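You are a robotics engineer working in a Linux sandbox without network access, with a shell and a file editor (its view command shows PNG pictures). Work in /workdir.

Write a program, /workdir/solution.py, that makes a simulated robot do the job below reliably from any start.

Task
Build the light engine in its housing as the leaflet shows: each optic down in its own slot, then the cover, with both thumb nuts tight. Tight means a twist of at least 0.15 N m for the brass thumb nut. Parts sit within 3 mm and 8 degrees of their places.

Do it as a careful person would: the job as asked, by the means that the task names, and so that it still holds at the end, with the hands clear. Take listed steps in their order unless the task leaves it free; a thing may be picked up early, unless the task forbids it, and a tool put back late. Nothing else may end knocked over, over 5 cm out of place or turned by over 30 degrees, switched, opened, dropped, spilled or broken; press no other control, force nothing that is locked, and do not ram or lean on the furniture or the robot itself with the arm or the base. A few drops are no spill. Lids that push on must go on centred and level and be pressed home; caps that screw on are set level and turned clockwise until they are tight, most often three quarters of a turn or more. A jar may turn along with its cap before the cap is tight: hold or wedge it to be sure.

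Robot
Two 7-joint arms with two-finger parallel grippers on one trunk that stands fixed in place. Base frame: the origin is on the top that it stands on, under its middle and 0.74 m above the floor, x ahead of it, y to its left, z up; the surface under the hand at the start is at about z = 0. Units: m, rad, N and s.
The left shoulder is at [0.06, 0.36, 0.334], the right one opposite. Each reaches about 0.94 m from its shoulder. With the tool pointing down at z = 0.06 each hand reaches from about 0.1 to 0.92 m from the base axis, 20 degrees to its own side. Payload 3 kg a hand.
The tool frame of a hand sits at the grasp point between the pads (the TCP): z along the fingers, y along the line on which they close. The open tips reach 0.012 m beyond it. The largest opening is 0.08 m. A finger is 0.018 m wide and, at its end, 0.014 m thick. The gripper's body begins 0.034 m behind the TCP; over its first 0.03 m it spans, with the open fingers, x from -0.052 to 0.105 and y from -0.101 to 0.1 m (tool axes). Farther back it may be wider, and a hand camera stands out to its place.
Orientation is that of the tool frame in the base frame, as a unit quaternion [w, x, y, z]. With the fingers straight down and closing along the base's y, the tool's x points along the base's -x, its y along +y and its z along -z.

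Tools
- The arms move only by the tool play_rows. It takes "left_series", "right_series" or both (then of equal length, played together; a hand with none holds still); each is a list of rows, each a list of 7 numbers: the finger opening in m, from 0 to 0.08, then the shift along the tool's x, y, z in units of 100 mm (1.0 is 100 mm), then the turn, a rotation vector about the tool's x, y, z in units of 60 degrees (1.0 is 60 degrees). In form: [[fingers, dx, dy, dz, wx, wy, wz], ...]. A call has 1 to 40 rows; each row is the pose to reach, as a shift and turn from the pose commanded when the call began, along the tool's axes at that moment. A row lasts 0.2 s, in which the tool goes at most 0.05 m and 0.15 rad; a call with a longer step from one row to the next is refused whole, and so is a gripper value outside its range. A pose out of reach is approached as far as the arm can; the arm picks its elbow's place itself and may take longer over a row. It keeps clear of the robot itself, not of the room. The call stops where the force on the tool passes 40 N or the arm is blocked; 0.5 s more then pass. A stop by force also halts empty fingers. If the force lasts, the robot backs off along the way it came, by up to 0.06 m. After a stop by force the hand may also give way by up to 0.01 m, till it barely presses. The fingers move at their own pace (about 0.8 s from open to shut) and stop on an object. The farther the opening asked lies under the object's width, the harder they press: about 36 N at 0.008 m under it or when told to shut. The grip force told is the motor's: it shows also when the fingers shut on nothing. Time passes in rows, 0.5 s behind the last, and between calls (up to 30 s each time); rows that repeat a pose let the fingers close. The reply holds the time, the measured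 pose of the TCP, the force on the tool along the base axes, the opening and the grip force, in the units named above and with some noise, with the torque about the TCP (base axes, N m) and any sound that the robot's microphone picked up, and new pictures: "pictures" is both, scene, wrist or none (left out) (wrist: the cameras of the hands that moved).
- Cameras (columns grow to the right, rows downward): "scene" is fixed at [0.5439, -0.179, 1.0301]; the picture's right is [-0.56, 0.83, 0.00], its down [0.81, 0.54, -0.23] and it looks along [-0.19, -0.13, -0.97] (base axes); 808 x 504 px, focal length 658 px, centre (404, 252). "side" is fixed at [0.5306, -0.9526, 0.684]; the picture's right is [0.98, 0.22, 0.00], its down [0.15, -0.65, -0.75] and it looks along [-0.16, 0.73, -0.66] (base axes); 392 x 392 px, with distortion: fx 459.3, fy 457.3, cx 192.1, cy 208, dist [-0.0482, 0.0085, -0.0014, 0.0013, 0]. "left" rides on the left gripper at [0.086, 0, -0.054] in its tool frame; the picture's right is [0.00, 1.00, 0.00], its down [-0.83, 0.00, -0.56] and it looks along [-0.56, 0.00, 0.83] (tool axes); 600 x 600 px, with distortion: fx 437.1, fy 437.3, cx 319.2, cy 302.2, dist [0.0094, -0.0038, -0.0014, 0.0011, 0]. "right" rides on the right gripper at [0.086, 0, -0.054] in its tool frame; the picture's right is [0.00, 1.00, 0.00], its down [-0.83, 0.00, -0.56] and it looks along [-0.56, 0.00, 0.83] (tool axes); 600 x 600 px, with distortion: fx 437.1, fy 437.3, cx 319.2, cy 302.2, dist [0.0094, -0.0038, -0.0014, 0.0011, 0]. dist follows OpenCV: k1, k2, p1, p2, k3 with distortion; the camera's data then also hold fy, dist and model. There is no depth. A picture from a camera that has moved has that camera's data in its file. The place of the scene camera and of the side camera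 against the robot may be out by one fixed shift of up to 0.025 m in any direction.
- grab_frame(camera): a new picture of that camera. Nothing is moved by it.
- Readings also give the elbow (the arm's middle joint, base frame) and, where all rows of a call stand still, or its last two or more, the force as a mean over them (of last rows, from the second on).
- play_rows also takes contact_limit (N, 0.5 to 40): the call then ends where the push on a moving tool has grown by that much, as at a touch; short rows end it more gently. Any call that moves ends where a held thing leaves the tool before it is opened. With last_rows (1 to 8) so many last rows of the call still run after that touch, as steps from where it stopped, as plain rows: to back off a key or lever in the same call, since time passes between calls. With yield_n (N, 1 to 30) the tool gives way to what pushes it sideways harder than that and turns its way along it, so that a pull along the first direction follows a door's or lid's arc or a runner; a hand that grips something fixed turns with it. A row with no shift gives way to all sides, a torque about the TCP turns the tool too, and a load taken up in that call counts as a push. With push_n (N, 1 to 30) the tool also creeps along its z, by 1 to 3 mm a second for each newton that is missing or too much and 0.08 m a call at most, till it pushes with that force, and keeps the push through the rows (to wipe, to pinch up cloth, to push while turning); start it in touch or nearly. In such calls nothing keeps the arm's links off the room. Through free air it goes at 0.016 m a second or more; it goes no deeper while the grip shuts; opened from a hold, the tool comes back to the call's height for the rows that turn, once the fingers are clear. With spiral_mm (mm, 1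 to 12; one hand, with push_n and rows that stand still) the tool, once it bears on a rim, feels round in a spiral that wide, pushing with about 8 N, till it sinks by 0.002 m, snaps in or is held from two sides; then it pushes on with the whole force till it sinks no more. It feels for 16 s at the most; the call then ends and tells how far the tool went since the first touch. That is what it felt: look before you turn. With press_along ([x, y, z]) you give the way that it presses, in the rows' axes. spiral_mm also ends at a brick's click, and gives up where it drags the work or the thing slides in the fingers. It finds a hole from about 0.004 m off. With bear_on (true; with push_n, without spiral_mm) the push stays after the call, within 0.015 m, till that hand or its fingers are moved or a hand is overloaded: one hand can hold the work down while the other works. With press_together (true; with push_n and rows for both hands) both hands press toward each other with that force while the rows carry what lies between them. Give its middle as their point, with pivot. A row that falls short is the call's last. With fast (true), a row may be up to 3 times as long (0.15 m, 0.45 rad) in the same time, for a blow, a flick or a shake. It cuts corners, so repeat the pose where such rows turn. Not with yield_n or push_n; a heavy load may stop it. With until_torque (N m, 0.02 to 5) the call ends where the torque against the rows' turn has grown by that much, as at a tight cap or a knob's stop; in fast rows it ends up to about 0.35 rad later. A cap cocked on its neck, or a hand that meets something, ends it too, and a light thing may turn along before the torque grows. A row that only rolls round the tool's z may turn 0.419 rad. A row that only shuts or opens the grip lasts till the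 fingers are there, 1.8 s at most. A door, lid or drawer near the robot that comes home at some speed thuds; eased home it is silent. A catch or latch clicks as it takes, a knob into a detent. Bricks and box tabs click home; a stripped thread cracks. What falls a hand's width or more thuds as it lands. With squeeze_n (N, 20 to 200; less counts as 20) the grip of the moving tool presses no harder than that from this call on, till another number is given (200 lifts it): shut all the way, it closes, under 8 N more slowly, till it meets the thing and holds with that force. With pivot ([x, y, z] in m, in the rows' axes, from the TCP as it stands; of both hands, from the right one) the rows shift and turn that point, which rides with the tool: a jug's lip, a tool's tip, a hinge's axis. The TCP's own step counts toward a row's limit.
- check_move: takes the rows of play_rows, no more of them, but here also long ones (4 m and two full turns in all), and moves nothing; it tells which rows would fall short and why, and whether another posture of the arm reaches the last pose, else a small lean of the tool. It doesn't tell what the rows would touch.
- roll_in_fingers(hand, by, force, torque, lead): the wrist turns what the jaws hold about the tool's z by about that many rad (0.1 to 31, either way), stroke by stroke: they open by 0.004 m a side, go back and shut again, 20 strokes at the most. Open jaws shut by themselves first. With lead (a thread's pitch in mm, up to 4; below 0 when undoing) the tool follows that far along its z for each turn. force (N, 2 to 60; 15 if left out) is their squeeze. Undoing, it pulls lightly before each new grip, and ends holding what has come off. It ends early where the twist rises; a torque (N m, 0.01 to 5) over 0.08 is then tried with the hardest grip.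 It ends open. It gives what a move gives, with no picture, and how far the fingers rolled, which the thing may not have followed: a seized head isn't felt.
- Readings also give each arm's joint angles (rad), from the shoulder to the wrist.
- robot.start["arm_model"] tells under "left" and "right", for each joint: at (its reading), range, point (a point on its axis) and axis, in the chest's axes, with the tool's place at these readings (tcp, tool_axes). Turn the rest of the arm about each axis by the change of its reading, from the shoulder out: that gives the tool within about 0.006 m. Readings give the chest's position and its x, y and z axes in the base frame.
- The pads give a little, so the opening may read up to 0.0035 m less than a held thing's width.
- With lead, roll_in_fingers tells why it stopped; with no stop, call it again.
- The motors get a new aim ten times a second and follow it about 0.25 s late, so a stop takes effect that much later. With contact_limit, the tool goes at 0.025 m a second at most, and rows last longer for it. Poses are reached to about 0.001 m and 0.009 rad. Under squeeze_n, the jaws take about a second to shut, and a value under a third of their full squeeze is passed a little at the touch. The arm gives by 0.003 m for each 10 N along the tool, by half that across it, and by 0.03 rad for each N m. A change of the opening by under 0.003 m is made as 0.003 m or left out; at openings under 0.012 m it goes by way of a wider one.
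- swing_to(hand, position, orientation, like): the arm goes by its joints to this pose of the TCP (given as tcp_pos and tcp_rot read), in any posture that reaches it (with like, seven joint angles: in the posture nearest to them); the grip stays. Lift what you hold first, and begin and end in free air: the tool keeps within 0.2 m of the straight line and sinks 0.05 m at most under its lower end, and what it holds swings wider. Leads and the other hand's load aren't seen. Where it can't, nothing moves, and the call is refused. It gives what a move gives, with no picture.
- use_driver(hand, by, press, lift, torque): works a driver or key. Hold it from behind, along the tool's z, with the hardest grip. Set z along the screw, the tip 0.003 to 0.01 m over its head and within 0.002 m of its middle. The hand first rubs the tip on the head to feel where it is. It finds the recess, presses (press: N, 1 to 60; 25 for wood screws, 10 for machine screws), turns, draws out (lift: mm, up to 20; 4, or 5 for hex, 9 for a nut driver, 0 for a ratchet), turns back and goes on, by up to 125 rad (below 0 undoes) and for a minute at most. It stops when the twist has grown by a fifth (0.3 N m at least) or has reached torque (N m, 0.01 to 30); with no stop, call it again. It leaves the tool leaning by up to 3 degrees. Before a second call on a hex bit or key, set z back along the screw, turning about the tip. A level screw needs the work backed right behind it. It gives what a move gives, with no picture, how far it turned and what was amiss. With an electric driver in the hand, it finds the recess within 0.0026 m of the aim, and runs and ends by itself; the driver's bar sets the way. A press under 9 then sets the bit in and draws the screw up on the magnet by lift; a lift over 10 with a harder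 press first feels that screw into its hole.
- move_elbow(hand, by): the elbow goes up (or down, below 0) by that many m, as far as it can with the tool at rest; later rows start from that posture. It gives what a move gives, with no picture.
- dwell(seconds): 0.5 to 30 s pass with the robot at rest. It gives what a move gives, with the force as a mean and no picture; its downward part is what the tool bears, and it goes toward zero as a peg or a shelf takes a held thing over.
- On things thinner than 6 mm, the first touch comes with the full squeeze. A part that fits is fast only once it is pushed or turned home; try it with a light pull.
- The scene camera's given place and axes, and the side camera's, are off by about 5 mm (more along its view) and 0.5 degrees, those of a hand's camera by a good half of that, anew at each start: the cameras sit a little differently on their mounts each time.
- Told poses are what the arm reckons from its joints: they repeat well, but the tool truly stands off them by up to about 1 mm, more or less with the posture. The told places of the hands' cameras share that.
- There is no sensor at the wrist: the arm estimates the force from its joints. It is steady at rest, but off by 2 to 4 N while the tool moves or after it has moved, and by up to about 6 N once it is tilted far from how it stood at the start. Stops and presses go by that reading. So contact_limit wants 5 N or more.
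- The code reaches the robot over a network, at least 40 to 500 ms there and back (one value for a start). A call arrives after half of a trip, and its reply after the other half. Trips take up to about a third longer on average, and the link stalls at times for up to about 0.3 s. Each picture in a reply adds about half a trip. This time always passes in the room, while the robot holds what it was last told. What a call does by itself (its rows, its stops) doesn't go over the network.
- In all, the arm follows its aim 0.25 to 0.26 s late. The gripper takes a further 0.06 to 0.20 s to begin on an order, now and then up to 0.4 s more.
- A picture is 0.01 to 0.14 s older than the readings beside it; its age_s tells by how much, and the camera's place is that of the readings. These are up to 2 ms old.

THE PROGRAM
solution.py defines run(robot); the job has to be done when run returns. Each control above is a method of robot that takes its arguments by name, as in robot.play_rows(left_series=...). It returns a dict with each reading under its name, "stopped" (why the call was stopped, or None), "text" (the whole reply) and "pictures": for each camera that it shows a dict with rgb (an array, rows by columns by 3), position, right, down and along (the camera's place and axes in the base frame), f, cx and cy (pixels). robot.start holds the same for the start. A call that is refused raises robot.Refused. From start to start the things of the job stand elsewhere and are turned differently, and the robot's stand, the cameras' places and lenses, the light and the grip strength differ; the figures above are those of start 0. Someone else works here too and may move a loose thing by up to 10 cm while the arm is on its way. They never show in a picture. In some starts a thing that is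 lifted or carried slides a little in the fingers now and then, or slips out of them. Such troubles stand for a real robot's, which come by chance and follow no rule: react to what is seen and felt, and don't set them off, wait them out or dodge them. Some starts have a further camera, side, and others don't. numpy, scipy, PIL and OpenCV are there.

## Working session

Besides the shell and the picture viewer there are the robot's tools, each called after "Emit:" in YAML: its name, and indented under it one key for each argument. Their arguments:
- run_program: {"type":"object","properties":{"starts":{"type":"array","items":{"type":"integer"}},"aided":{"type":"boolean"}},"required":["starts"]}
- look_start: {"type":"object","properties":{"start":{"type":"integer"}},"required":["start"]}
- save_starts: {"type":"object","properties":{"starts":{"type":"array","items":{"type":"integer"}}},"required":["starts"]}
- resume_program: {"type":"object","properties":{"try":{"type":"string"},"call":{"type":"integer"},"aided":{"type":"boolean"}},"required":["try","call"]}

Start 0 reads:
time: 0.0
left_tcp_pos: [0.5863, -0.0619, 0.3233]
left_tcp_rot: [0.0, 0.0, 1.0, 0.0]
left_wrist_force: [0.0, 0.0, 0.0]
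left_ft_torque: [0.0, 0.0, 0.0]
left_finger_gap: 0.08
left_grasp_force: 0.1
left_joint angles: [0.712, 0.398, -0.044, 1.546, 0.017, 1.197, 0.665]
left_elbow: [0.213, 0.233, 0.5928]
right_tcp_pos: [0.4005, -0.437, 0.3718]
right_tcp_rot: [0.001, 0.0, 1.0, -0.001]
right_wrist_force: [0.0, 0.0, 0.0]
right_ft_torque: [0.0, 0.0, 0.0]
right_finger_gap: 0.08
right_grasp_force: 0.1
right_joint angles: [-0.18, -0.66, -0.037, 2.583, -0.024, 1.216, -0.199]
right_elbow: [-0.0669, -0.34, 0.6339]
chest position: [-0.0, 0.0001, 0.3339]
chest axes: [[1.0, 0.0, 0.0], [0.0, 1.0, 0.0], [0.0, 0.0, 1.0]]
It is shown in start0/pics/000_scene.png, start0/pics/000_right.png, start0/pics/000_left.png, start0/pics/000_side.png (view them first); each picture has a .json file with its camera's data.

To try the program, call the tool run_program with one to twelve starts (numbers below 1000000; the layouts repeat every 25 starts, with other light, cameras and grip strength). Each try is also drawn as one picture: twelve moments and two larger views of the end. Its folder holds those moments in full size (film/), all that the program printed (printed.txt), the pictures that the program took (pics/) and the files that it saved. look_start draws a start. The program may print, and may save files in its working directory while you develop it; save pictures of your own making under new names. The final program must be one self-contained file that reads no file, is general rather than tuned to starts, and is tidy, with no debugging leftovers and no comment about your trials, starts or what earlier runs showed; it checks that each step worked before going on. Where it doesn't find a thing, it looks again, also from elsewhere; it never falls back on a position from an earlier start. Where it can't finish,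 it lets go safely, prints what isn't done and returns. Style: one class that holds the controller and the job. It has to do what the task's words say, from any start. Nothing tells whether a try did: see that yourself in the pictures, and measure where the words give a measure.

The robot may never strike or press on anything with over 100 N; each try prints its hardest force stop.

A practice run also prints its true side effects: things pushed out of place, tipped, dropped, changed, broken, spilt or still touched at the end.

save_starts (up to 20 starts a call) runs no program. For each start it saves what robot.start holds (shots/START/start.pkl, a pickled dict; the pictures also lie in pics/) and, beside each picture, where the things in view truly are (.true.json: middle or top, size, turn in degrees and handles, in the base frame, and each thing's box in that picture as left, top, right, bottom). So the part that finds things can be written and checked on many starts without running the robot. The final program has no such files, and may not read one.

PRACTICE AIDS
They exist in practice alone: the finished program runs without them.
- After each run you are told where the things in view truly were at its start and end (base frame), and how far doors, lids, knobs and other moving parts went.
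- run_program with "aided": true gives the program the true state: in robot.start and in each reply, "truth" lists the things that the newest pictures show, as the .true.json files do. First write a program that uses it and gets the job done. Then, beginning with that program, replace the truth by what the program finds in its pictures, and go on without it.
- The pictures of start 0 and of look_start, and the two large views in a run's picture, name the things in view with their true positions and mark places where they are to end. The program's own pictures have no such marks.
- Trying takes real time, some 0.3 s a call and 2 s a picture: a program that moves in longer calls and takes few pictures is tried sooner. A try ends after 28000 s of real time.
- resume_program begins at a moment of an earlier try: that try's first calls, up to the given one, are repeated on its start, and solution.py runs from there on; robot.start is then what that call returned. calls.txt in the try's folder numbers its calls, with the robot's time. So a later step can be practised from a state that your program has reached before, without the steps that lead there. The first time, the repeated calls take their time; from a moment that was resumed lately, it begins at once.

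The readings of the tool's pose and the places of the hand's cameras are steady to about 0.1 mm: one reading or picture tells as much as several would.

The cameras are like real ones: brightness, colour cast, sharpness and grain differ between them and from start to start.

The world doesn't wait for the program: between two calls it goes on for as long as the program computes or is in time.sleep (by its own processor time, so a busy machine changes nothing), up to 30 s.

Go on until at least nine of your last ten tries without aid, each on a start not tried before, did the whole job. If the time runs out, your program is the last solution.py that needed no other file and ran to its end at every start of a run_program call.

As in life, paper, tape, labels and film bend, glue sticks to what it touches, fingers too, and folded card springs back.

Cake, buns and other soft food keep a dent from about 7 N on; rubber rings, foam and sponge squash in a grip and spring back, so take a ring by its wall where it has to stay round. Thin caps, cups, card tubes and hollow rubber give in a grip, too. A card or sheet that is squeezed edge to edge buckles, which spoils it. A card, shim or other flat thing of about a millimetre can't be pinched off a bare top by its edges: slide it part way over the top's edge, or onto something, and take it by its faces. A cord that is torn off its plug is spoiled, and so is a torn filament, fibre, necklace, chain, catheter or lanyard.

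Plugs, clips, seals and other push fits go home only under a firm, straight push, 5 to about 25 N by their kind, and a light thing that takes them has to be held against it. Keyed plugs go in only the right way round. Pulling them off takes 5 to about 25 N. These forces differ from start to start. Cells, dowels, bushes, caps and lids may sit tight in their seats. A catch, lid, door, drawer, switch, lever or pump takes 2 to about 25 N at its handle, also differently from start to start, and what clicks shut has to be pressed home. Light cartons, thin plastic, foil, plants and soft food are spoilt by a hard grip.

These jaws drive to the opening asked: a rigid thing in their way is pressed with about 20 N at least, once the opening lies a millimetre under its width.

```bash
cd /workdir; ls -laR . | head -60; cat start0/pics/*.json; nproc; free -g; python3 -V
```

```text
.:
total 16
drwxr-xr-x  4 agent agent 4096 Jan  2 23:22 .
drwxr-xr-x 22 root  root  4096 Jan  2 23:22 ..
drwxr-xr-x  2 agent agent 4096 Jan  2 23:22 pics
drwxr-xr-x  3 agent agent 4096 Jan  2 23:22 start0

./pics:
total 8
drwxr-xr-x 2 agent agent 4096 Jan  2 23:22 .
drwxr-xr-x 4 agent agent 4096 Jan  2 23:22 ..

./start0:
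total 12
drwxr-xr-x 3 agent agent 4096 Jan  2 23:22 .
drwxr-xr-x 4 agent agent 4096 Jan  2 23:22 ..
drwxr-xr-x 2 agent agent 4096 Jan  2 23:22 pics

./start0/pics:
total 1732
drwxr-xr-x 2 agent agent   4096 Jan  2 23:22 .
drwxr-xr-x 3 agent agent   4096 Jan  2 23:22 ..
-rw-r--r-- 1 agent agent    270 Jan  1  1970 000_left.json
-rw-r--r-- 1 agent agent 530302 Jan  1  1970 000_left.png
-rw-r--r-- 1 agent agent    277 Jan  1  1970 000_right.json
-rw-r--r-- 1 agent agent 444685 Jan  1  1970 000_right.png
-rw-r--r-- 1 agent agent    198 Jan  1  1970 000_scene.json
-rw-r--r-- 1 agent agent 504859 Jan  1  1970 000_scene.png
-rw-r--r-- 1 agent agent    275 Jan  1  1970 000_side.json
-rw-r--r-- 1 agent agent 259528 Jan  1  1970 000_side.png
{"position": [0.5002, -0.0622, 0.377], "right": [-0.0008, 1.0, -0.0], "down": [0.827, 0.0007, 0.5622], "along": [0.5622, 0.0004, -0.827], "f": 437.1, "cx": 319.2, "cy": 302.2, "fy": 437.3, "dist": [0.0094, -0.0038, -0.0014, 0.0011, 0], "model": "radial", "age_s": 0.036}{"position": [0.3138, -0.4379, 0.4269], "right": [-0.0001, 1.0, -0.0012], "down": [0.8265, 0.0007, 0.5629], "along": [0.5629, -0.0009, -0.8265], "f": 437.1, "cx": 319.2, "cy": 302.2, "fy": 437.3, "dist": [0.0094, -0.0038, -0.0014, 0.0011, 0], "model": "radial", "age_s": 0.037}{"position": [0.5439, -0.179, 1.0301], "right": [-0.5564, 0.8309, 0.0], "down": [0.8086, 0.5415, -0.2303], "along": [-0.1914, -0.1281, -0.9731], "f": 658.1, "cx": 404.0, "cy": 252.0, "age_s": 0.049}{"position": [0.5306, -0.9526, 0.684], "right": [0.9756, 0.2194, 0.0], "down": [0.1453, -0.6464, -0.749], "along": [-0.1643, 0.7308, -0.6625], "f": 459.3, "cx": 192.1, "cy": 208.0, "fy": 457.3, "dist": [-0.0482, 0.0085, -0.0014, 0.0013, 0], "model": "radial", "age_s": 0.057}2
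               total        used        free      shared  buff/cache   available
Mem:               3           0           3           0           0           3
Swap:              0           0           0
Python 3.13.15
```

View /workdir/start0/pics/000_scene.png

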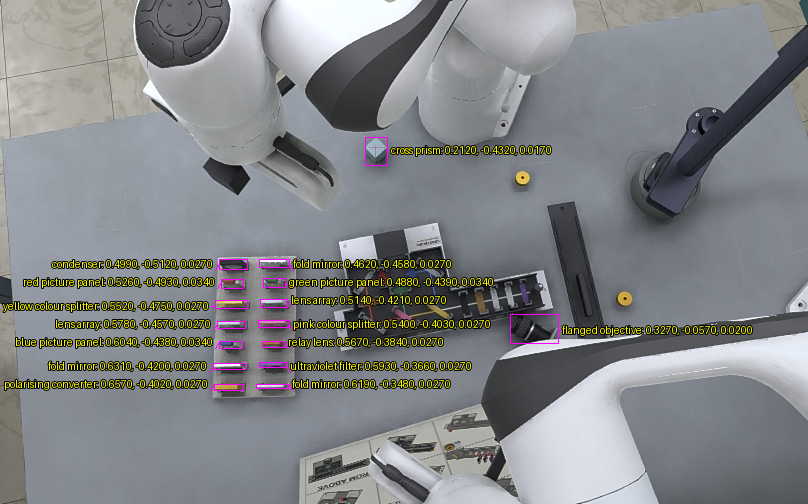

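View /workdir/start0/pics/000_right.png

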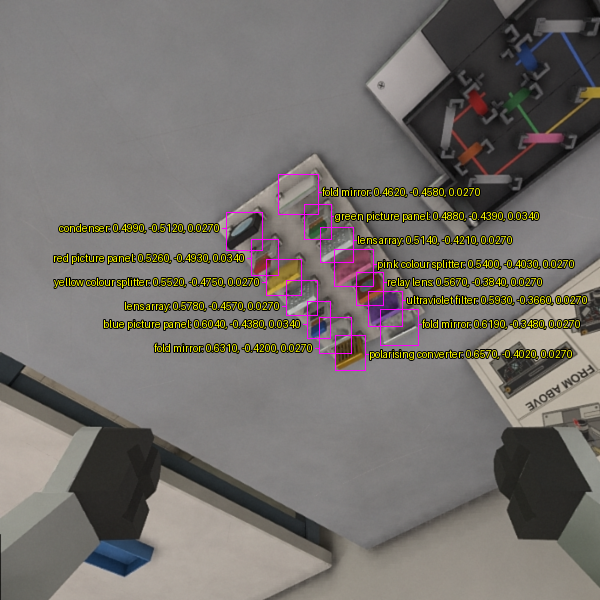

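View /workdir/start0/pics/000_left.png

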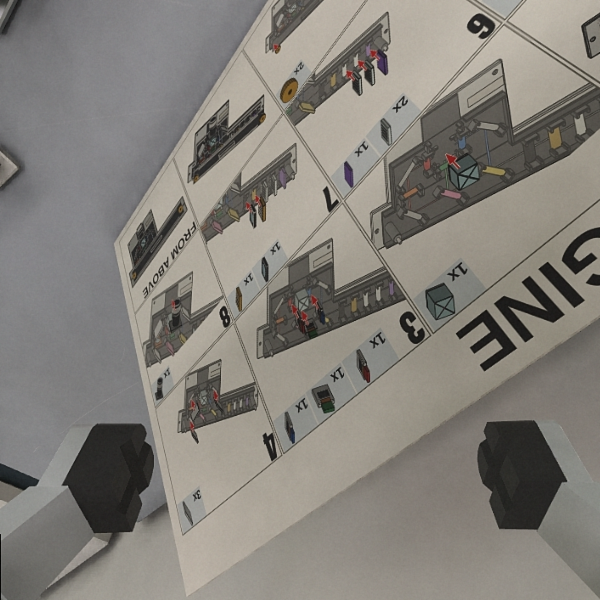

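View /workdir/start0/pics/000_side.png

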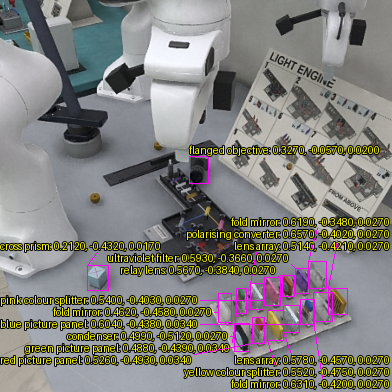

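Emit:
save_starts:
  starts: [0,1,2,3,4,5,6,7,8,9,10,11]

```text
shots/0: start.pkl, pics/000_scene.true.json, pics/000_right.true.json, pics/000_left.true.json, pics/000_side.true.json
shots/1: start.pkl, pics/000_scene.true.json, pics/000_right.true.json, pics/000_left.true.json, pics/000_side.true.json
shots/2: start.pkl, pics/000_scene.true.json, pics/000_right.true.json, pics/000_left.true.json, pics/000_side.true.json
shots/3: start.pkl, pics/000_scene.true.json, pics/000_right.true.json, pics/000_left.true.json, pics/000_side.true.json
shots/4: start.pkl, pics/000_scene.true.json, pics/000_right.true.json, pics/000_left.true.json, pics/000_side.true.json
shots/5: start.pkl, pics/000_scene.true.json, pics/000_right.true.json, pics/000_left.true.json, pics/000_side.true.json
shots/6: start.pkl, pics/000_scene.true.json, pics/000_right.true.json, pics/000_left.true.json, pics/000_side.true.json
shots/7: start.pkl, pics/000_scene.true.json, pics/000_right.true.json, pics/000_left.true.json, pics/000_side.true.json
shots/8: start.pkl, pics/000_scene.true.json, pics/000_right.true.json, pics/000_left.true.json, pics/000_side.true.json
shots/9: start.pkl, pics/000_scene.true.json, pics/000_right.true.json, pics/000_left.true.json, pics/000_side.true.json
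shots/10: start.pkl, pics/000_scene.true.json, pics/000_right.true.json, pics/000_left.true.json, pics/000_side.true.json
shots/11: start.pkl, pics/000_scene.true.json, pics/000_right.true.json, pics/000_left.true.json, pics/000_side.true.json
```

```bash
cd /workdir; ls shots/0 shots/0/pics; cat shots/0/pics/000_scene.true.json; echo; python3 -c "
import pickle
s=pickle.load(open('shots/0/start.pkl','rb'))
for k,v in s.items():
    if k=='pictures':
        for c,p in v.items(): print(c,{a:(b if a!='rgb' else b.shape) for a,b in p.items()})
    else: print(k,v)
"
```

```text
shots/0:
pics
start.pkl

shots/0/pics:
000_left.json
000_left.png
000_left.true.json
000_right.json
000_right.png
000_right.true.json
000_scene.json
000_scene.png
000_scene.true.json
000_side.json
000_side.png
000_side.true.json
{"time_s": 0.0, "things": [{"name": "ultraviolet filter", "centre": [0.593, -0.366, 0.027], "size": [0.036, 0.005, 0.038], "yaw": -55.0, "tilt": 0, "foot_top_z": [0.008, 0.046], "box": [259, 362, 286, 367]}, {"name": "lens array", "centre": [0.514, -0.421, 0.027], "size": [0.036, 0.006, 0.038], "yaw": -55.0, "tilt": 0, "foot_top_z": [0.008, 0.046], "box": [260, 299, 287, 307]}, {"name": "lens array", "centre": [0.578, -0.457, 0.027], "size": [0.036, 0.006, 0.038], "yaw": -55.0, "tilt": 0, "foot_top_z": [0.008, 0.046], "box": [217, 321, 245, 328]}, {"name": "polarising converter", "centre": [0.657, -0.402, 0.027], "size": [0.036, 0.008, 0.038], "yaw": -55.0, "tilt": 0, "foot_top_z": [0.008, 0.046], "box": [214, 384, 243, 390]}, {"name": "condenser", "centre": [0.499, -0.512, 0.027], "size": [0.036, 0.008, 0.038], "yaw": -55.0, "tilt": 0, "foot_top_z": [0.008, 0.046], "box": [219, 259, 247, 269]}, {"name": "yellow colour splitter", "centre": [0.552, -0.475, 0.027], "size": [0.042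, 0.005, 0.038], "yaw": -55.0, "tilt": 0, "foot_top_z": [0.008, 0.046], "box": [215, 300, 247, 308]}, {"name": "pink colour splitter", "centre": [0.54, -0.403, 0.027], "size": [0.042, 0.005, 0.038], "yaw": -55.0, "tilt": 0, "foot_top_z": [0.008, 0.046], "box": [258, 320, 289, 327]}, {"name": "fold mirror", "centre": [0.462, -0.458, 0.027], "size": [0.042, 0.005, 0.038], "yaw": -55.0, "tilt": 0, "foot_top_z": [0.008, 0.046], "box": [259, 259, 289, 267]}, {"name": "fold mirror", "centre": [0.631, -0.42, 0.027], "size": [0.042, 0.005, 0.038], "yaw": -55.0, "tilt": 0, "foot_top_z": [0.008, 0.046], "box": [213, 363, 245, 369]}, {"name": "fold mirror", "centre": [0.619, -0.348, 0.027], "size": [0.042, 0.005, 0.038], "yaw": -55.0, "tilt": 0, "foot_top_z": [0.008, 0.046], "box": [256, 384, 288, 388]}, {"name": "relay lens", "centre": [0.567, -0.384, 0.027], "size": [0.028, 0.006, 0.038], "yaw": -55.0, "tilt": 0, "foot_top_z": [0.008, 0.046], "box": [262, 341, 284, 347]}, {"name": "blue picture panel", "centre": [0.604, -0.438, 0.034], "size": [0.028, 0.006, 0.051], "yaw": -55.0, "tilt": 0, "foot_top_z": [0.008, 0.059], "box": [219, 341, 242, 348]}, {"name": "green picture panel", "centre": [0.488, -0.439, 0.034], "size": [0.028, 0.006, 0.051], "yaw": -55.0, "tilt": 0, "foot_top_z": [0.008, 0.059], "box": [263, 278, 285, 287]}, {"name": "red picture panel", "centre": [0.526, -0.493, 0.034], "size": [0.028, 0.006, 0.051], "yaw": -55.0, "tilt": 0, "foot_top_z": [0.008, 0.059], "box": [221, 279, 243, 288]}, {"name": "cross prism", "centre": [0.212, -0.432, 0.017], "size": [0.026, 0.026, 0.034], "yaw": -13.0, "tilt": 0, "foot_top_z": [0.0, 0.034], "box": [365, 137, 387, 165]}, {"name": "flanged objective", "centre": [0.327, -0.057, 0.02], "size": [0.044, 0.061, 0.04], "yaw": 4.0, "tilt":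 0, "foot_top_z": [0.0, 0.04], "box": [510, 314, 558, 343]}]}
stopped None
text time: 0.0
left_tcp_pos: [0.5863, -0.0619, 0.3233]
left_tcp_rot: [0.0, 0.0, 1.0, 0.0]
left_wrist_force: [0.0, 0.0, 0.0]
left_ft_torque: [0.0, 0.0, 0.0]
left_finger_gap: 0.08
left_grasp_force: 0.1
left_joint angles: [0.712, 0.398, -0.044, 1.546, 0.017, 1.197, 0.665]
left_elbow: [0.213, 0.233, 0.5928]
right_tcp_pos: [0.4005, -0.437, 0.3718]
right_tcp_rot: [0.001, 0.0, 1.0, -0.001]
right_wrist_force: [0.0, 0.0, 0.0]
right_ft_torque: [0.0, 0.0, 0.0]
right_finger_gap: 0.08
right_grasp_force: 0.1
right_joint angles: [-0.18, -0.66, -0.037, 2.583, -0.024, 1.216, -0.199]
right_elbow: [-0.0669, -0.34, 0.6339]
chest position: [-0.0, 0.0001, 0.3339]
chest axes: [[1.0, 0.0, 0.0], [0.0, 1.0, 0.0], [0.0, 0.0, 1.0]]
time 0.0
left_tcp_pos [0.5863, -0.0619, 0.3233]
left_tcp_rot [0.0, 0.0, 1.0, 0.0]
left_wrist_force [0.0, 0.0, 0.0]
left_ft_torque [0.0, 0.0, 0.0]
left_finger_gap 0.08
left_grasp_force 0.1
left_joint angles [0.712, 0.398, -0.044, 1.546, 0.017, 1.197, 0.665]
left_elbow [0.213, 0.233, 0.5928]
right_tcp_pos [0.4005, -0.437, 0.3718]
right_tcp_rot [0.001, 0.0, 1.0, -0.001]
right_wrist_force [0.0, 0.0, 0.0]
right_ft_torque [0.0, 0.0, 0.0]
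right_finger_gap 0.08
right_grasp_force 0.1
right_joint angles [-0.18, -0.66, -0.037, 2.583, -0.024, 1.216, -0.199]
right_elbow [-0.0669, -0.34, 0.6339]
chest position [-0.0, 0.0001, 0.3339]
chest axes [[1.0, 0.0, 0.0], [0.0, 1.0, 0.0], [0.0, 0.0, 1.0]]
scene {'position': array([ 0.5439, -0.179 ,  1.0301]), 'right': array([-0.5564,  0.8309,  0.    ]), 'down': array([ 0.8086,  0.5415, -0.2303]), 'along': array([-0.1914, -0.1281, -0.9731]), 'f': 658.1, 'cx': 404.0, 'cy': 252.0, 'age_s': 0.049, 'rgb': (504, 808, 3)}
right {'position': array([ 0.3138, -0.4379,  0.4269]), 'right': array([-1.0e-04,  1.0e+00, -1.2e-03]), 'down': array([8.265e-01, 7.000e-04, 5.629e-01]), 'along': array([ 0.5629, -0.0009, -0.8265]), 'f': 437.1, 'cx': 319.2, 'cy': 302.2, 'fy': 437.3, 'dist': array([ 0.0094, -0.0038, -0.0014,  0.0011,  0.    ]), 'model': 'radial', 'age_s': 0.037, 'rgb': (600, 600, 3)}
left {'position': array([ 0.5002, -0.0622,  0.377 ]), 'right': array([-8.e-04,  1.e+00, -0.e+00]), 'down': array([8.270e-01, 7.000e-04, 5.622e-01]), 'along': array([ 5.622e-01,  4.000e-04, -8.270e-01]), 'f': 437.1, 'cx': 319.2, 'cy': 302.2, 'fy': 437.3, 'dist': array([ 0.0094, -0.0038, -0.0014,  0.0011,  0.    ]), 'model': 'radial', 'age_s': 0.036, 'rgb': (600, 600, 3)}
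side {'position': array([ 0.5306, -0.9526,  0.684 ]), 'right': array([0.9756, 0.2194, 0.    ]), 'down': array([ 0.1453, -0.6464, -0.749 ]), 'along': array([-0.1643,  0.7308, -0.6625]), 'f': 459.3, 'cx': 192.1, 'cy': 208.0, 'fy': 457.3, 'dist': array([-0.0482,  0.0085, -0.0014,  0.0013,  0.    ]), 'model': 'radial', 'age_s': 0.057, 'rgb': (392, 392, 3)}
arm_model {'left': {'at': [0.71244, 0.39828, -0.04433, 1.54584, 0.01833, 1.19782, 0.66514], 'range': [[-2.86234, 2.86234], [-1.72788, 1.72788], [-2.86234, 2.86234], [0.10472, 3.03687], [-2.86234, 2.86234], [-0.57596, 3.12414], [-3.64774, 2.07694]], 'point': [[0.06, 0.36, 0.0], [0.06, 0.36, 0.0], [0.1527, 0.2799, 0.2913], [0.2126, 0.233, 0.2593], [0.5168, -0.0074, 0.1963], [0.5168, -0.0074, 0.1963], [0.586, -0.0617, 0.0893]], 'axis': [[0.0, 0.0, -1.0], [0.6537, 0.7568, 0.0], [-0.2935, 0.2535, -0.9217], [0.6222, 0.7827, 0.0172], [-0.7329, 0.5746, 0.3643], [0.6171, 0.7869, 0.0002], [-0.0002, 0.0, 1.0]], 'slides': [False, False, False, False, False, False, False], 'tcp': [0.5861, -0.0617, -0.0107], 'tool_axes': [[-1.0, -0.0002, -0.0002], [-0.0002, 1.0, 0.0], [0.0002, 0.0, -1.0]]}, 'right': {'at': [-0.17942, -0.65886, -0.03648, 2.58291, -0.02513, 1.2158, -0.19932], 'range': [[-2.86234, 2.86234], [-1.72788, 1.72788], [-2.86234, 2.86234], [0.10472, 3.03687], [-2.86234, 2.86234], [-0.57596, 3.12414], [-3.64774, 2.07694]], 'point': [[0.06, -0.36, 0.0], [0.06, -0.36, 0.0], [-0.1304, -0.3255, 0.2499], [-0.0668, -0.3401, 0.3004], [0.3139, -0.4192, 0.2448], [0.3139, -0.4192, 0.2448], [0.4003, -0.4368, 0.1379]], 'axis': [[0.0, 0.0, 1.0], [0.1785, 0.9839, 0.0], [-0.6024, 0.1093, 0.7907], [0.2067, 0.9782, 0.0223], [0.9195, -0.1864, -0.3462], [0.1983, 0.9802, -0.0012], [0.0012, -0.0015, -1.0]], 'slides': [False, False, False, False, False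, False, False], 'tcp': [0.4004, -0.437, 0.0379], 'tool_axes': [[-1.0, 0.0003, -0.0012], [0.0003, 1.0, -0.0015], [0.0012, -0.0015, -1.0]]}}
```

Emit:
save_starts:
  starts: [12,13,14,15,16,17,18,19,20,21,22,23,24]

```text
shots/12: start.pkl, pics/000_scene.true.json, pics/000_right.true.json, pics/000_left.true.json, pics/000_side.true.json
shots/13: start.pkl, pics/000_scene.true.json, pics/000_right.true.json, pics/000_left.true.json, pics/000_side.true.json
shots/14: start.pkl, pics/000_scene.true.json, pics/000_right.true.json, pics/000_left.true.json, pics/000_side.true.json
shots/15: start.pkl, pics/000_scene.true.json, pics/000_right.true.json, pics/000_left.true.json, pics/000_side.true.json
shots/16: start.pkl, pics/000_scene.true.json, pics/000_right.true.json, pics/000_left.true.json, pics/000_side.true.json
shots/17: start.pkl, pics/000_scene.true.json, pics/000_right.true.json, pics/000_left.true.json, pics/000_side.true.json
shots/18: start.pkl, pics/000_scene.true.json, pics/000_right.true.json, pics/000_left.true.json, pics/000_side.true.json
shots/19: start.pkl, pics/000_scene.true.json, pics/000_right.true.json, pics/000_left.true.json, pics/000_side.true.json
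shots/20: start.pkl, pics/000_scene.true.json, pics/000_right.true.json, pics/000_left.true.json, pics/000_side.true.json
shots/21: start.pkl, pics/000_scene.true.json, pics/000_right.true.json, pics/000_left.true.json, pics/000_side.true.json
shots/22: start.pkl, pics/000_scene.true.json, pics/000_right.true.json, pics/000_left.true.json, pics/000_side.true.json
shots/23: start.pkl, pics/000_scene.true.json, pics/000_right.true.json, pics/000_left.true.json, pics/000_side.true.json
shots/24: start.pkl, pics/000_scene.true.json, pics/000_right.true.json, pics/000_left.true.json, pics/000_side.true.json
```

```bash
cd /workdir; mkdir -p dev view; cat > dev/mont.py <<'E'
import sys, cv2, numpy as np
def mont(files, cols, out, scale=1.0):
    ims=[cv2.imread(f) if isinstance(f,str) else f for f in files]
    h=max(i.shape[0] for i in ims); w=max(i.shape[1] for i in ims)
    rows=(len(ims)+cols-1)//cols
    M=np.zeros((rows*h,cols*w,3),np.uint8)
    for k,i in enumerate(ims):
        M[(k//cols)*h:(k//cols)*h+i.shape[0],(k%cols)*w:(k%cols)*w+i.shape[1]]=i
    if scale!=1: M=cv2.resize(M,None,fx=scale,fy=scale,interpolation=cv2.INTER_AREA if scale<1 else cv2.INTER_CUBIC)
    cv2.imwrite(out,M)
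if __name__=='__main__':
    mont(sys.argv[4:],int(sys.argv[2]),sys.argv[1],float(sys.argv[3]))
E
python3 dev/mont.py view/m1.png 2 1 shots/{0,1,2,3,4,5}/pics/000_scene.png; python3 dev/mont.py view/m2.png 2 1 shots/{6,7,8,9,10,11}/pics/000_scene.png; pip list 2>/dev/null
```

```text
(no output)
```

View /workdir/view/m1.png

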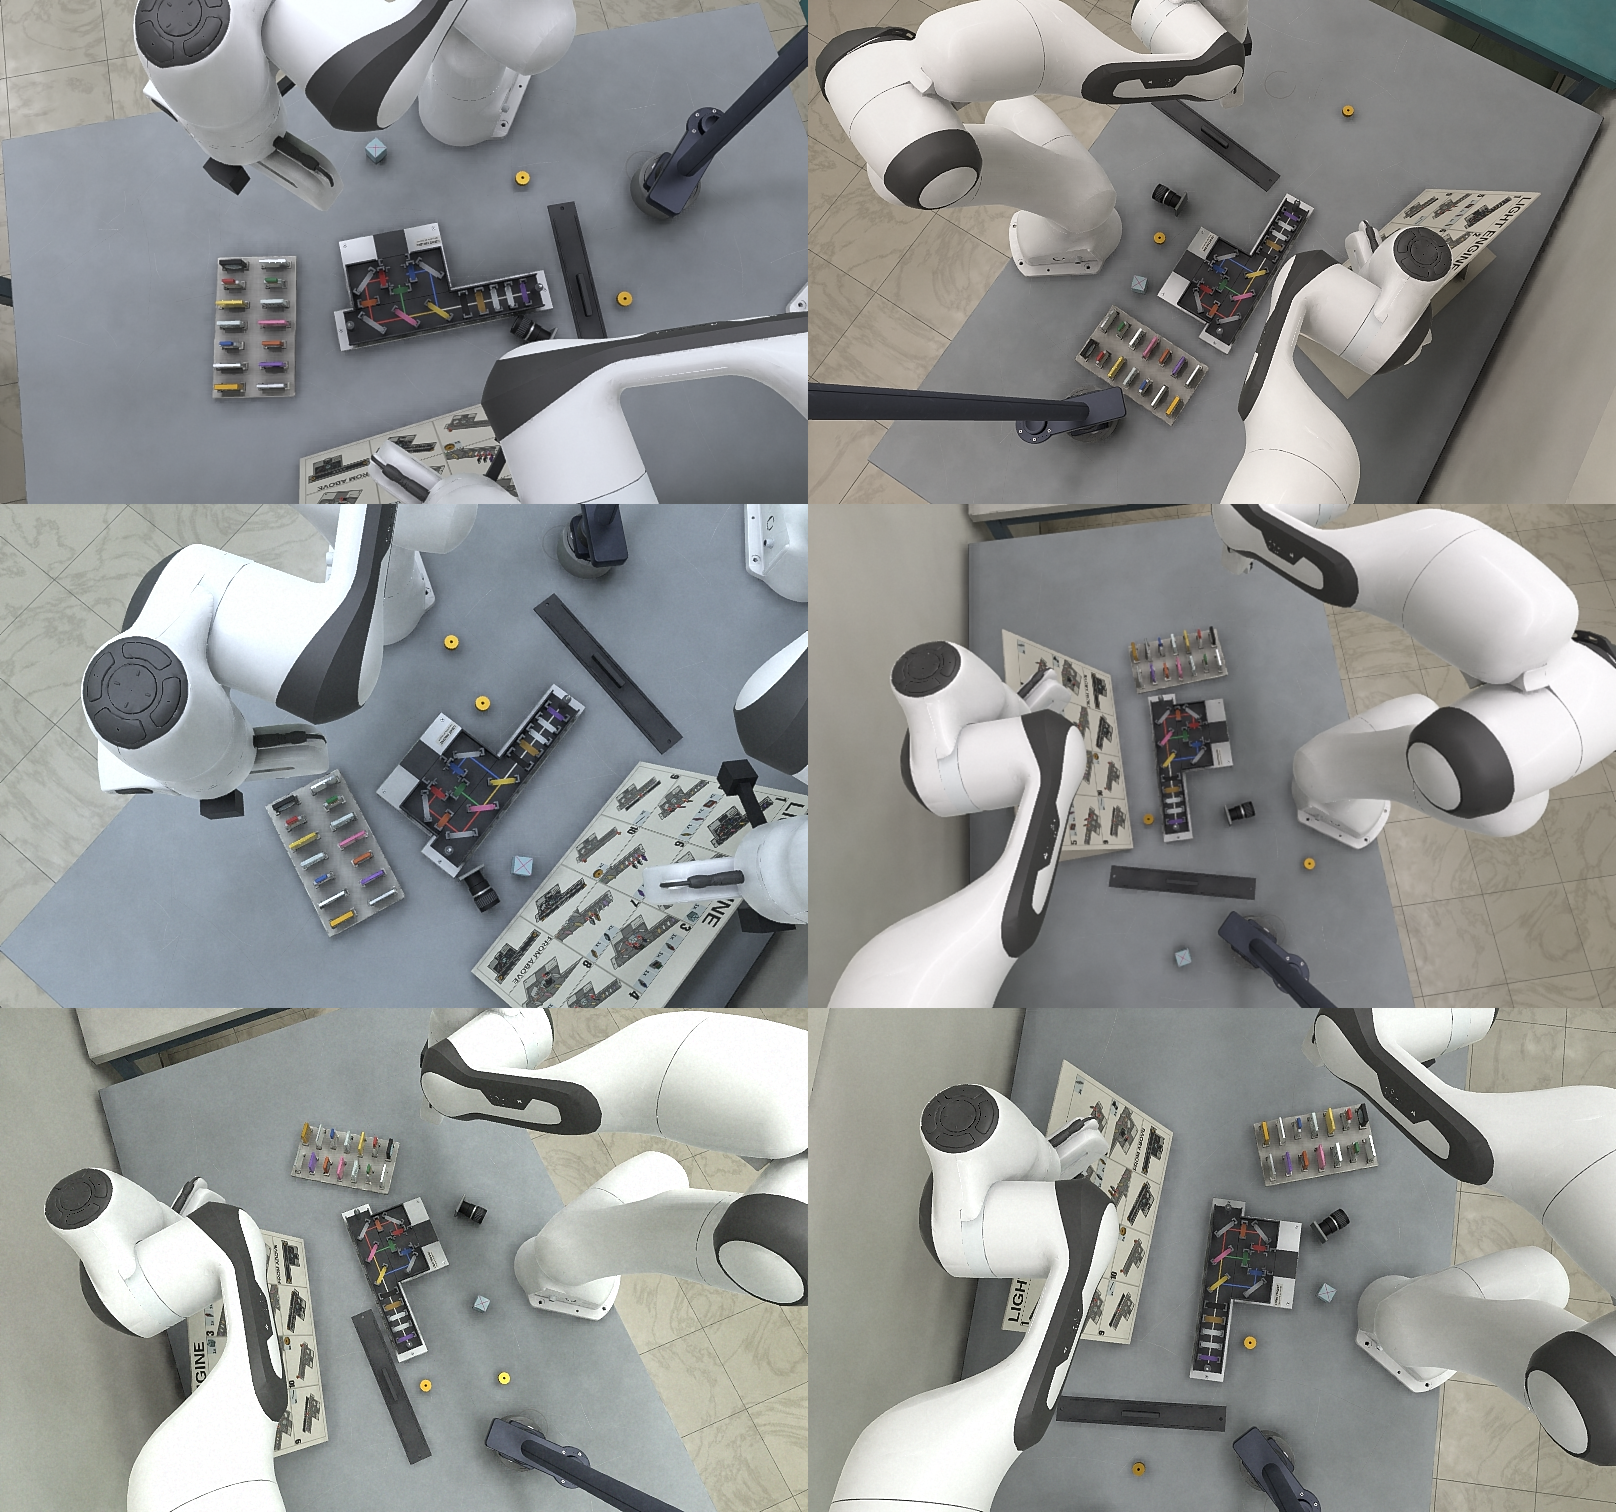

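View /workdir/view/m2.png

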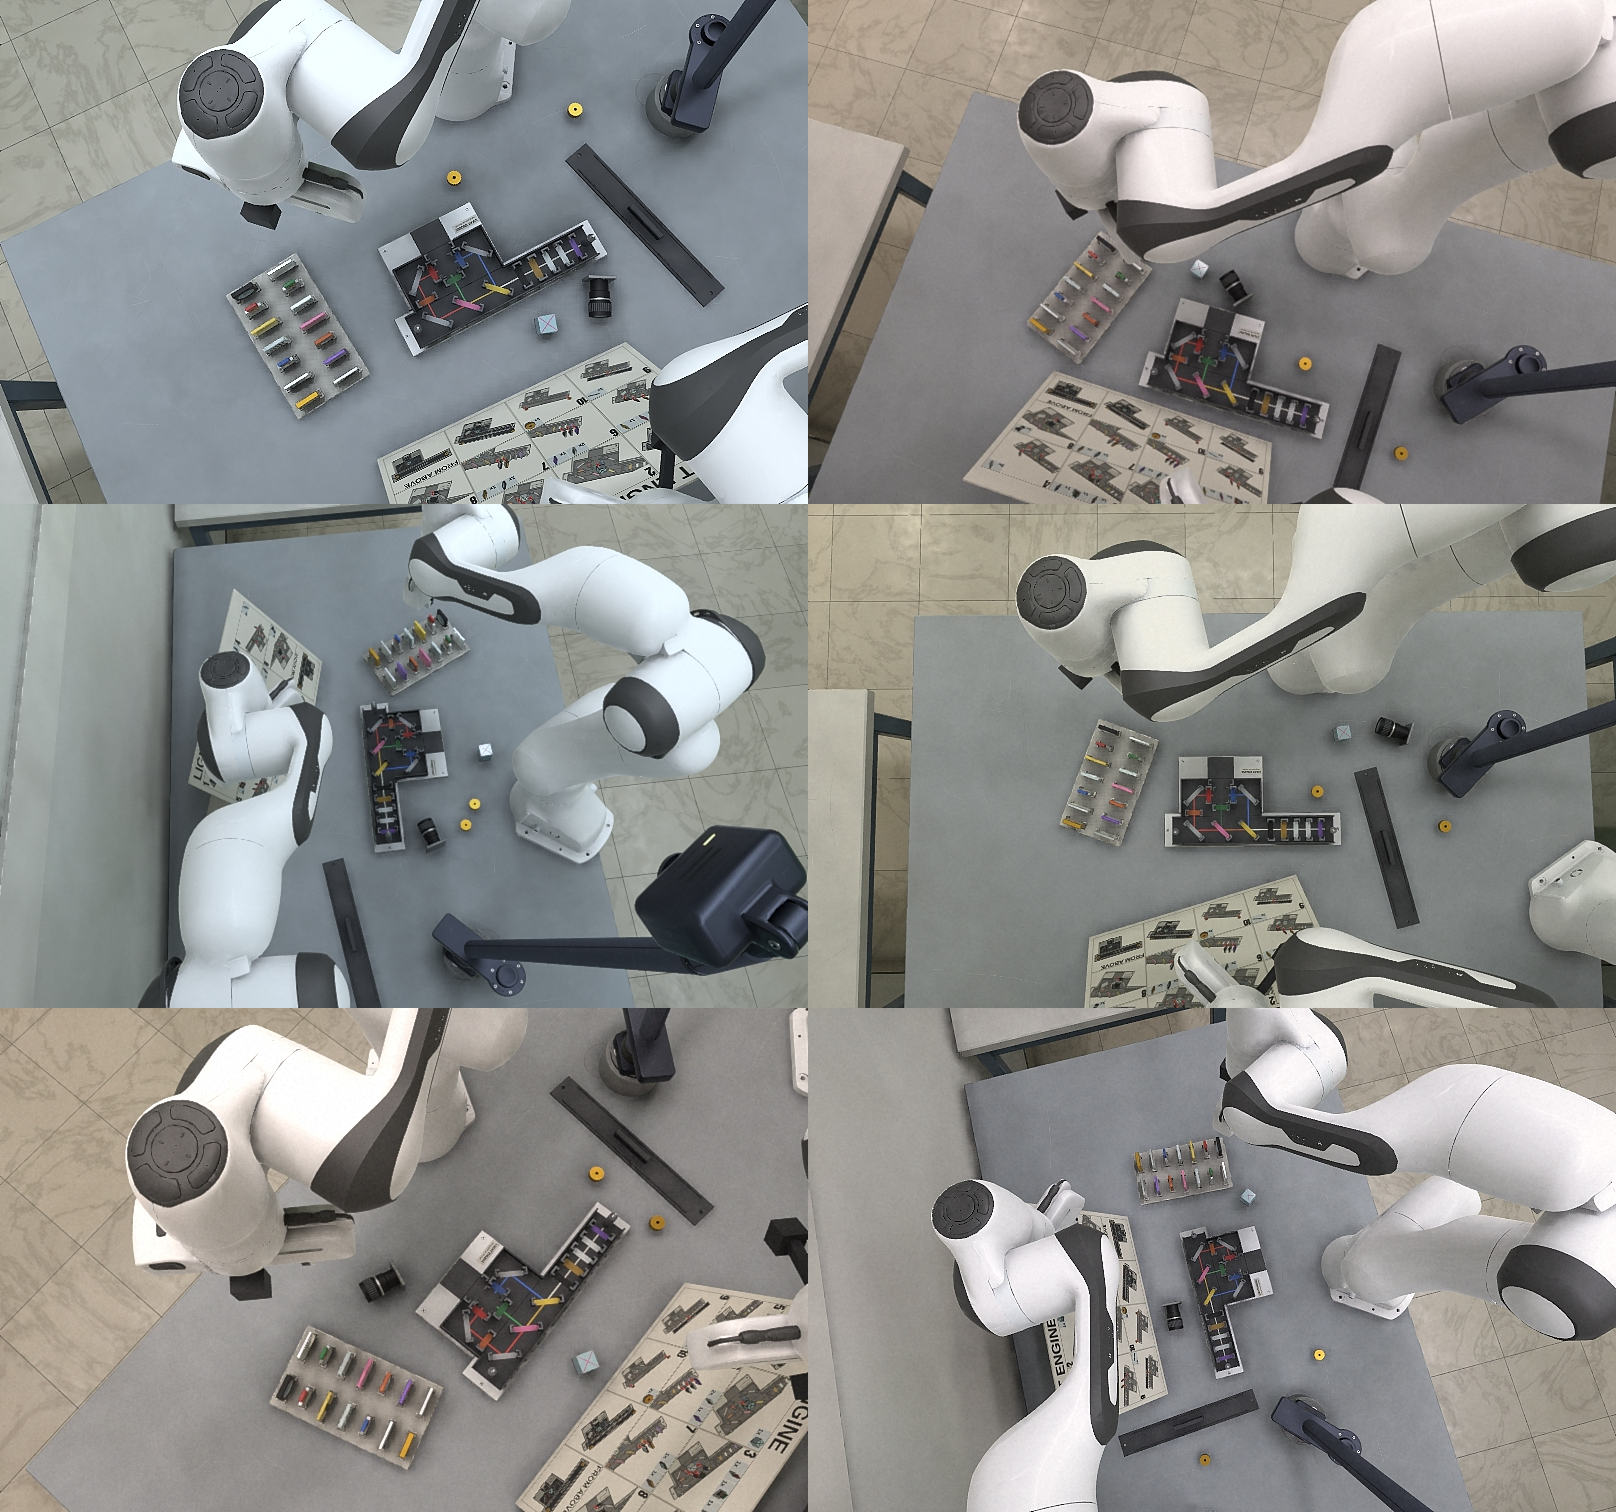

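```bash
cd /workdir; python3 dev/mont.py view/m1.png 3 0.75 shots/{12,13,14,15,16,17,18,19,20,21,22,23,24}/pics/000_scene.png; python3 - <<'E'
import json,pickle,glob
for s in range(25):
    st=pickle.load(open(f'shots/{s}/start.pkl','rb'))
    th={}
    for f in glob.glob(f'shots/{s}/pics/*.true.json'):
        for t in json.load(open(f))['things']: th[(t['name'],tuple(t['centre']))]=t
    g=lambda n:[(t['centre'][:2],t['yaw']) for k,t in th.items() if k[0]==n]
    print(s,len(th),list(st['pictures']),st['left_tcp_pos'],st['right_tcp_pos'],st['pictures']['scene']['position'],st['pictures']['scene']['f'],st['pictures']['right']['f'],st['chest position'])
    print('   ',g('condenser'),g('cross prism'),g('flanged objective'), set(k[0] for k in th)-{'condenser','cross prism','flanged objective','fold mirror','lens array','relay lens','blue picture panel','red picture panel','green picture panel','ultraviolet filter','polarising converter','pink colour splitter','yellow colour splitter'})
E
python3 -c "import cv2,scipy,numpy,PIL;print(cv2.__version__,scipy.__version__,numpy.__version__)"; python3 -c "import matplotlib"; python3 -c "import torch"; which gcc
```

```text
0 16 ['scene', 'right', 'left', 'side'] [0.5863, -0.0619, 0.3233] [0.4005, -0.437, 0.3718] [ 0.5439 -0.179   1.0301] 658.1 437.1 [-0.0, 0.0001, 0.3339]
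    [([0.499, -0.512], -55.0)] [([0.212, -0.432], -13.0)] [([0.327, -0.057], 4.0)] set()
1 16 ['scene', 'right', 'left', 'side'] [0.3613, 0.4874, 0.2842] [0.4845, 0.028, 0.289] [ 0.1843 -0.1342  1.3049] 692.4 437.1 [-0.0001, -0.0001, 0.334]
    [([0.021, 0.118], -137.0)] [([0.141, 0.218], -116.0)] [([0.236, 0.38], -133.0)] set()
2 16 ['scene', 'right', 'left', 'side'] [0.5575, -0.0452, 0.3534] [0.3974, -0.536, 0.3696] [ 0.5505 -0.3982  1.0539] 692.2 437.1 [-0.0001, 0.0001, 0.334]
    [([0.38, -0.536], -68.0)] [([0.512, -0.19], -15.0)] [([0.538, -0.257], 114.0)] set()
3 16 ['scene', 'right', 'left', 'side'] [0.4846, -0.0318, 0.3563] [0.4039, -0.5414, 0.3719] [ 0.1235 -0.0224  1.0515] 478.5 437.1 [-0.0, -0.0001, 0.334]
    [([0.485, -0.505], -40.0)] [([0.095, 0.11], -124.0)] [([0.179, -0.2], -36.0)] set()
4 16 ['scene', 'right', 'left', 'side'] [0.6132, -0.0564, 0.2986] [0.3716, -0.5082, 0.2748] [ 0.2605 -0.0238  1.024 ] 490.7 437.1 [0.0001, 0.0, 0.3339]
    [([0.477, -0.466], -78.0)] [([0.163, -0.225], 178.0)] [([0.257, -0.406], -94.0)] set()
5 16 ['scene', 'right', 'left', 'side'] [0.5272, -0.0087, 0.3447] [0.4456, -0.4836, 0.35] [ 0.2307 -0.0596  1.1163] 588.2 437.1 [0.0001, 0.0001, 0.334]
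    [([0.394, -0.546], -27.0)] [([0.17, -0.277], -159.0)] [([0.266, -0.366], -5.0)] set()
6 16 ['scene', 'right', 'left', 'side'] [0.6245, -0.0244, 0.3016] [0.3959, -0.4911, 0.2992] [ 0.579  -0.2733  1.0676] 692.4 437.1 [-0.0001, 0.0001, 0.334]
    [([0.502, -0.569], -40.0)] [([0.411, -0.114], -153.0)] [([0.345, -0.046], 106.0)] set()
7 16 ['scene', 'right', 'left', 'side'] [0.4794, -0.0732, 0.3704] [0.3996, -0.512, 0.3449] [ 0.3916 -0.2402  1.0759] 571.0 437.1 [-0.0, -0.0001, 0.334]
    [([0.449, -0.553], -66.0)] [([0.317, -0.425], 119.0)] [([0.275, -0.362], 3.0)] set()
8 16 ['scene', 'right', 'left', 'side'] [0.4849, -0.0151, 0.3021] [0.4303, -0.4615, 0.3522] [0.0033 0.2035 1.4047] 692.4 437.1 [0.0001, 0.0001, 0.3341]
    [([0.504, -0.585], -18.0)] [([0.223, -0.371], -132.0)] [([0.204, -0.148], 62.0)] set()
9 16 ['scene', 'right', 'left', 'side'] [0.553, -0.0852, 0.3046] [0.351, -0.5392, 0.3219] [ 0.3826 -0.3188  1.0992] 556.4 437.1 [0.0, -0.0, 0.334]
    [([0.431, -0.529], -66.0)] [([0.115, -0.201], 54.0)] [([0.04, -0.133], 26.0)] set()
10 16 ['scene', 'right', 'left', 'side'] [0.5094, -0.0676, 0.3674] [0.3635, -0.5615, 0.3381] [ 0.5777 -0.4274  1.0269] 692.4 437.1 [0.0001, 0.0001, 0.3341]
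    [([0.469, -0.595], -30.0)] [([0.476, -0.157], -77.0)] [([0.329, -0.444], 22.0)] set()
11 16 ['scene', 'right', 'left', 'side'] [0.5581, -0.0435, 0.3183] [0.4151, -0.458, 0.2962] [ 0.2429 -0.0741  1.0807] 470.4 437.1 [0.0, -0.0001, 0.3339]
    [([0.469, -0.445], -48.0)] [([0.349, -0.375], -9.0)] [([0.356, -0.05], -139.0)] set()
12 16 ['scene', 'right', 'left', 'side'] [0.5201, -0.0658, 0.3595] [0.3349, -0.4822, 0.2965] [ 0.3246 -0.4971  1.0998] 433.4 437.1 [0.0001, -0.0, 0.3341]
    [([0.48, -0.538], -62.0)] [([0.063, -0.209], -22.0)] [([0.285, -0.497], 124.0)] set()
13 16 ['scene', 'right', 'left', 'side'] [0.5116, -0.0477, 0.3323] [0.418, -0.5221, 0.3334] [-0.0814 -0.1816  0.9892] 566.3 437.1 [-0.0002, 0.0002, 0.3342]
    [([0.459, -0.467], -59.0)] [([0.45, -0.115], -63.0)] [([0.056, 0.098], -177.0)] set()
14 16 ['scene', 'right', 'left', 'side'] [0.5536, -0.0836, 0.3093] [0.4753, -0.4915, 0.3429] [0.3241 0.1275 1.4237] 692.4 437.1 [-0.0002, -0.0001, 0.3342]
    [([0.439, -0.475], -78.0)] [([0.229, -0.416], 65.0)] [([0.161, -0.246], -81.0)] set()
15 16 ['scene', 'right', 'left', 'side'] [0.526, -0.0744, 0.3398] [0.3482, -0.4825, 0.3637] [ 0.4692 -0.3477  1.0439] 594.1 437.1 [-0.0, 0.0001, 0.3339]
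    [([0.514, -0.519], -54.0)] [([0.091, -0.202], 147.0)] [([0.241, -0.185], 23.0)] set()
16 16 ['scene', 'right', 'left', 'side'] [0.5519, -0.0209, 0.3683] [0.3713, -0.5706, 0.3246] [ 0.2447 -0.091   1.0518] 434.5 437.1 [0.0, 0.0, 0.3341]
    [([0.552, -0.491], -54.0)] [([0.117, 0.001], -44.0)] [([0.172, -0.243], -49.0)] set()
17 16 ['scene', 'right', 'left', 'side'] [0.5552, -0.0729, 0.3462] [0.4539, -0.495, 0.309] [ 0.4254 -0.2232  1.0336] 567.7 437.1 [-0.0001, 0.0001, 0.334]
    [([0.512, -0.523], -52.0)] [([0.254, -0.345], 71.0)] [([0.207, -0.203], 166.0)] set()
18 16 ['scene', 'right', 'left', 'side'] [0.5353, -0.0203, 0.332] [0.4435, -0.5046, 0.2643] [ 0.4301 -0.25    1.1342] 617.0 437.1 [0.0, 0.0, 0.334]
    [([0.551, -0.58], -14.0)] [([0.372, -0.431], 2.0)] [([0.2, -0.383], -11.0)] set()
19 16 ['scene', 'right', 'left', 'side'] [0.5379, -0.1057, 0.3536] [0.3721, -0.5595, 0.3164] [ 0.3521 -0.5741  1.0258] 498.7 437.1 [0.0001, -0.0001, 0.3339]
    [([0.531, -0.533], -41.0)] [([0.525, -0.228], -114.0)] [([0.327, -0.44], -29.0)] set()
20 16 ['scene', 'right', 'left', 'side'] [0.5238, -0.0751, 0.3629] [0.373, -0.5492, 0.2743] [ 0.2036 -0.091   1.1128] 508.3 437.1 [-0.0001, 0.0, 0.3339]
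    [([0.514, -0.514], -36.0)] [([0.209, -0.331], 3.0)] [([0.476, -0.178], -134.0)] set()
21 16 ['scene', 'right', 'left', 'side'] [0.551, -0.0974, 0.3572] [0.6948, -0.3602, 0.2409] [ 0.2369 -0.039   1.0619] 577.0 437.1 [0.0001, 0.0002, 0.334]
    [([0.472, -0.546], -69.0)] [([0.535, -0.213], -78.0)] [([0.15, -0.257], 70.0)] set()
22 16 ['scene', 'right', 'left', 'side'] [0.485, -0.0037, 0.2619] [0.3276, -0.4341, 0.3352] [ 0.4688 -0.2638  1.0347] 574.2 437.1 [-0.0, -0.0, 0.334]
    [([0.452, -0.542], -48.0)] [([0.258, -0.213], 112.0)] [([0.156, -0.143], -44.0)] set()
23 16 ['scene', 'right', 'left', 'side'] [0.4756, -0.0965, 0.3607] [0.3743, -0.386, 0.3708] [ 0.3712 -0.1667  1.3757] 692.4 437.1 [0.0001, -0.0001, 0.334]
    [([0.479, -0.496], -48.0)] [([0.196, -0.225], -143.0)] [([0.422, -0.134], 29.0)] set()
24 16 ['scene', 'right', 'left', 'side'] [0.4857, -0.0098, 0.2636] [0.3631, -0.4452, 0.3072] [ 0.3709 -0.3111  1.0807] 608.2 437.1 [0.0001, 0.0, 0.334]
    [([0.469, -0.522], -77.0)] [([0.143, -0.239], 139.0)] [([0.17, -0.159], 59.0)] set()
4.12.0 1.16.1 2.3.5Traceback (most recent call last):
  File "<string>", line 1, in <module>
    import matplotlib
ModuleNotFoundError: No module named 'matplotlib'
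Traceback (most recent call last):
  File "<string>", line 1, in <module>
    import torch
ModuleNotFoundError: No module named 'torch'
which: no gcc in (/usr/local/sbin:/usr/local/bin:/usr/sbin:/usr/bin:/sbin:/bin)
```

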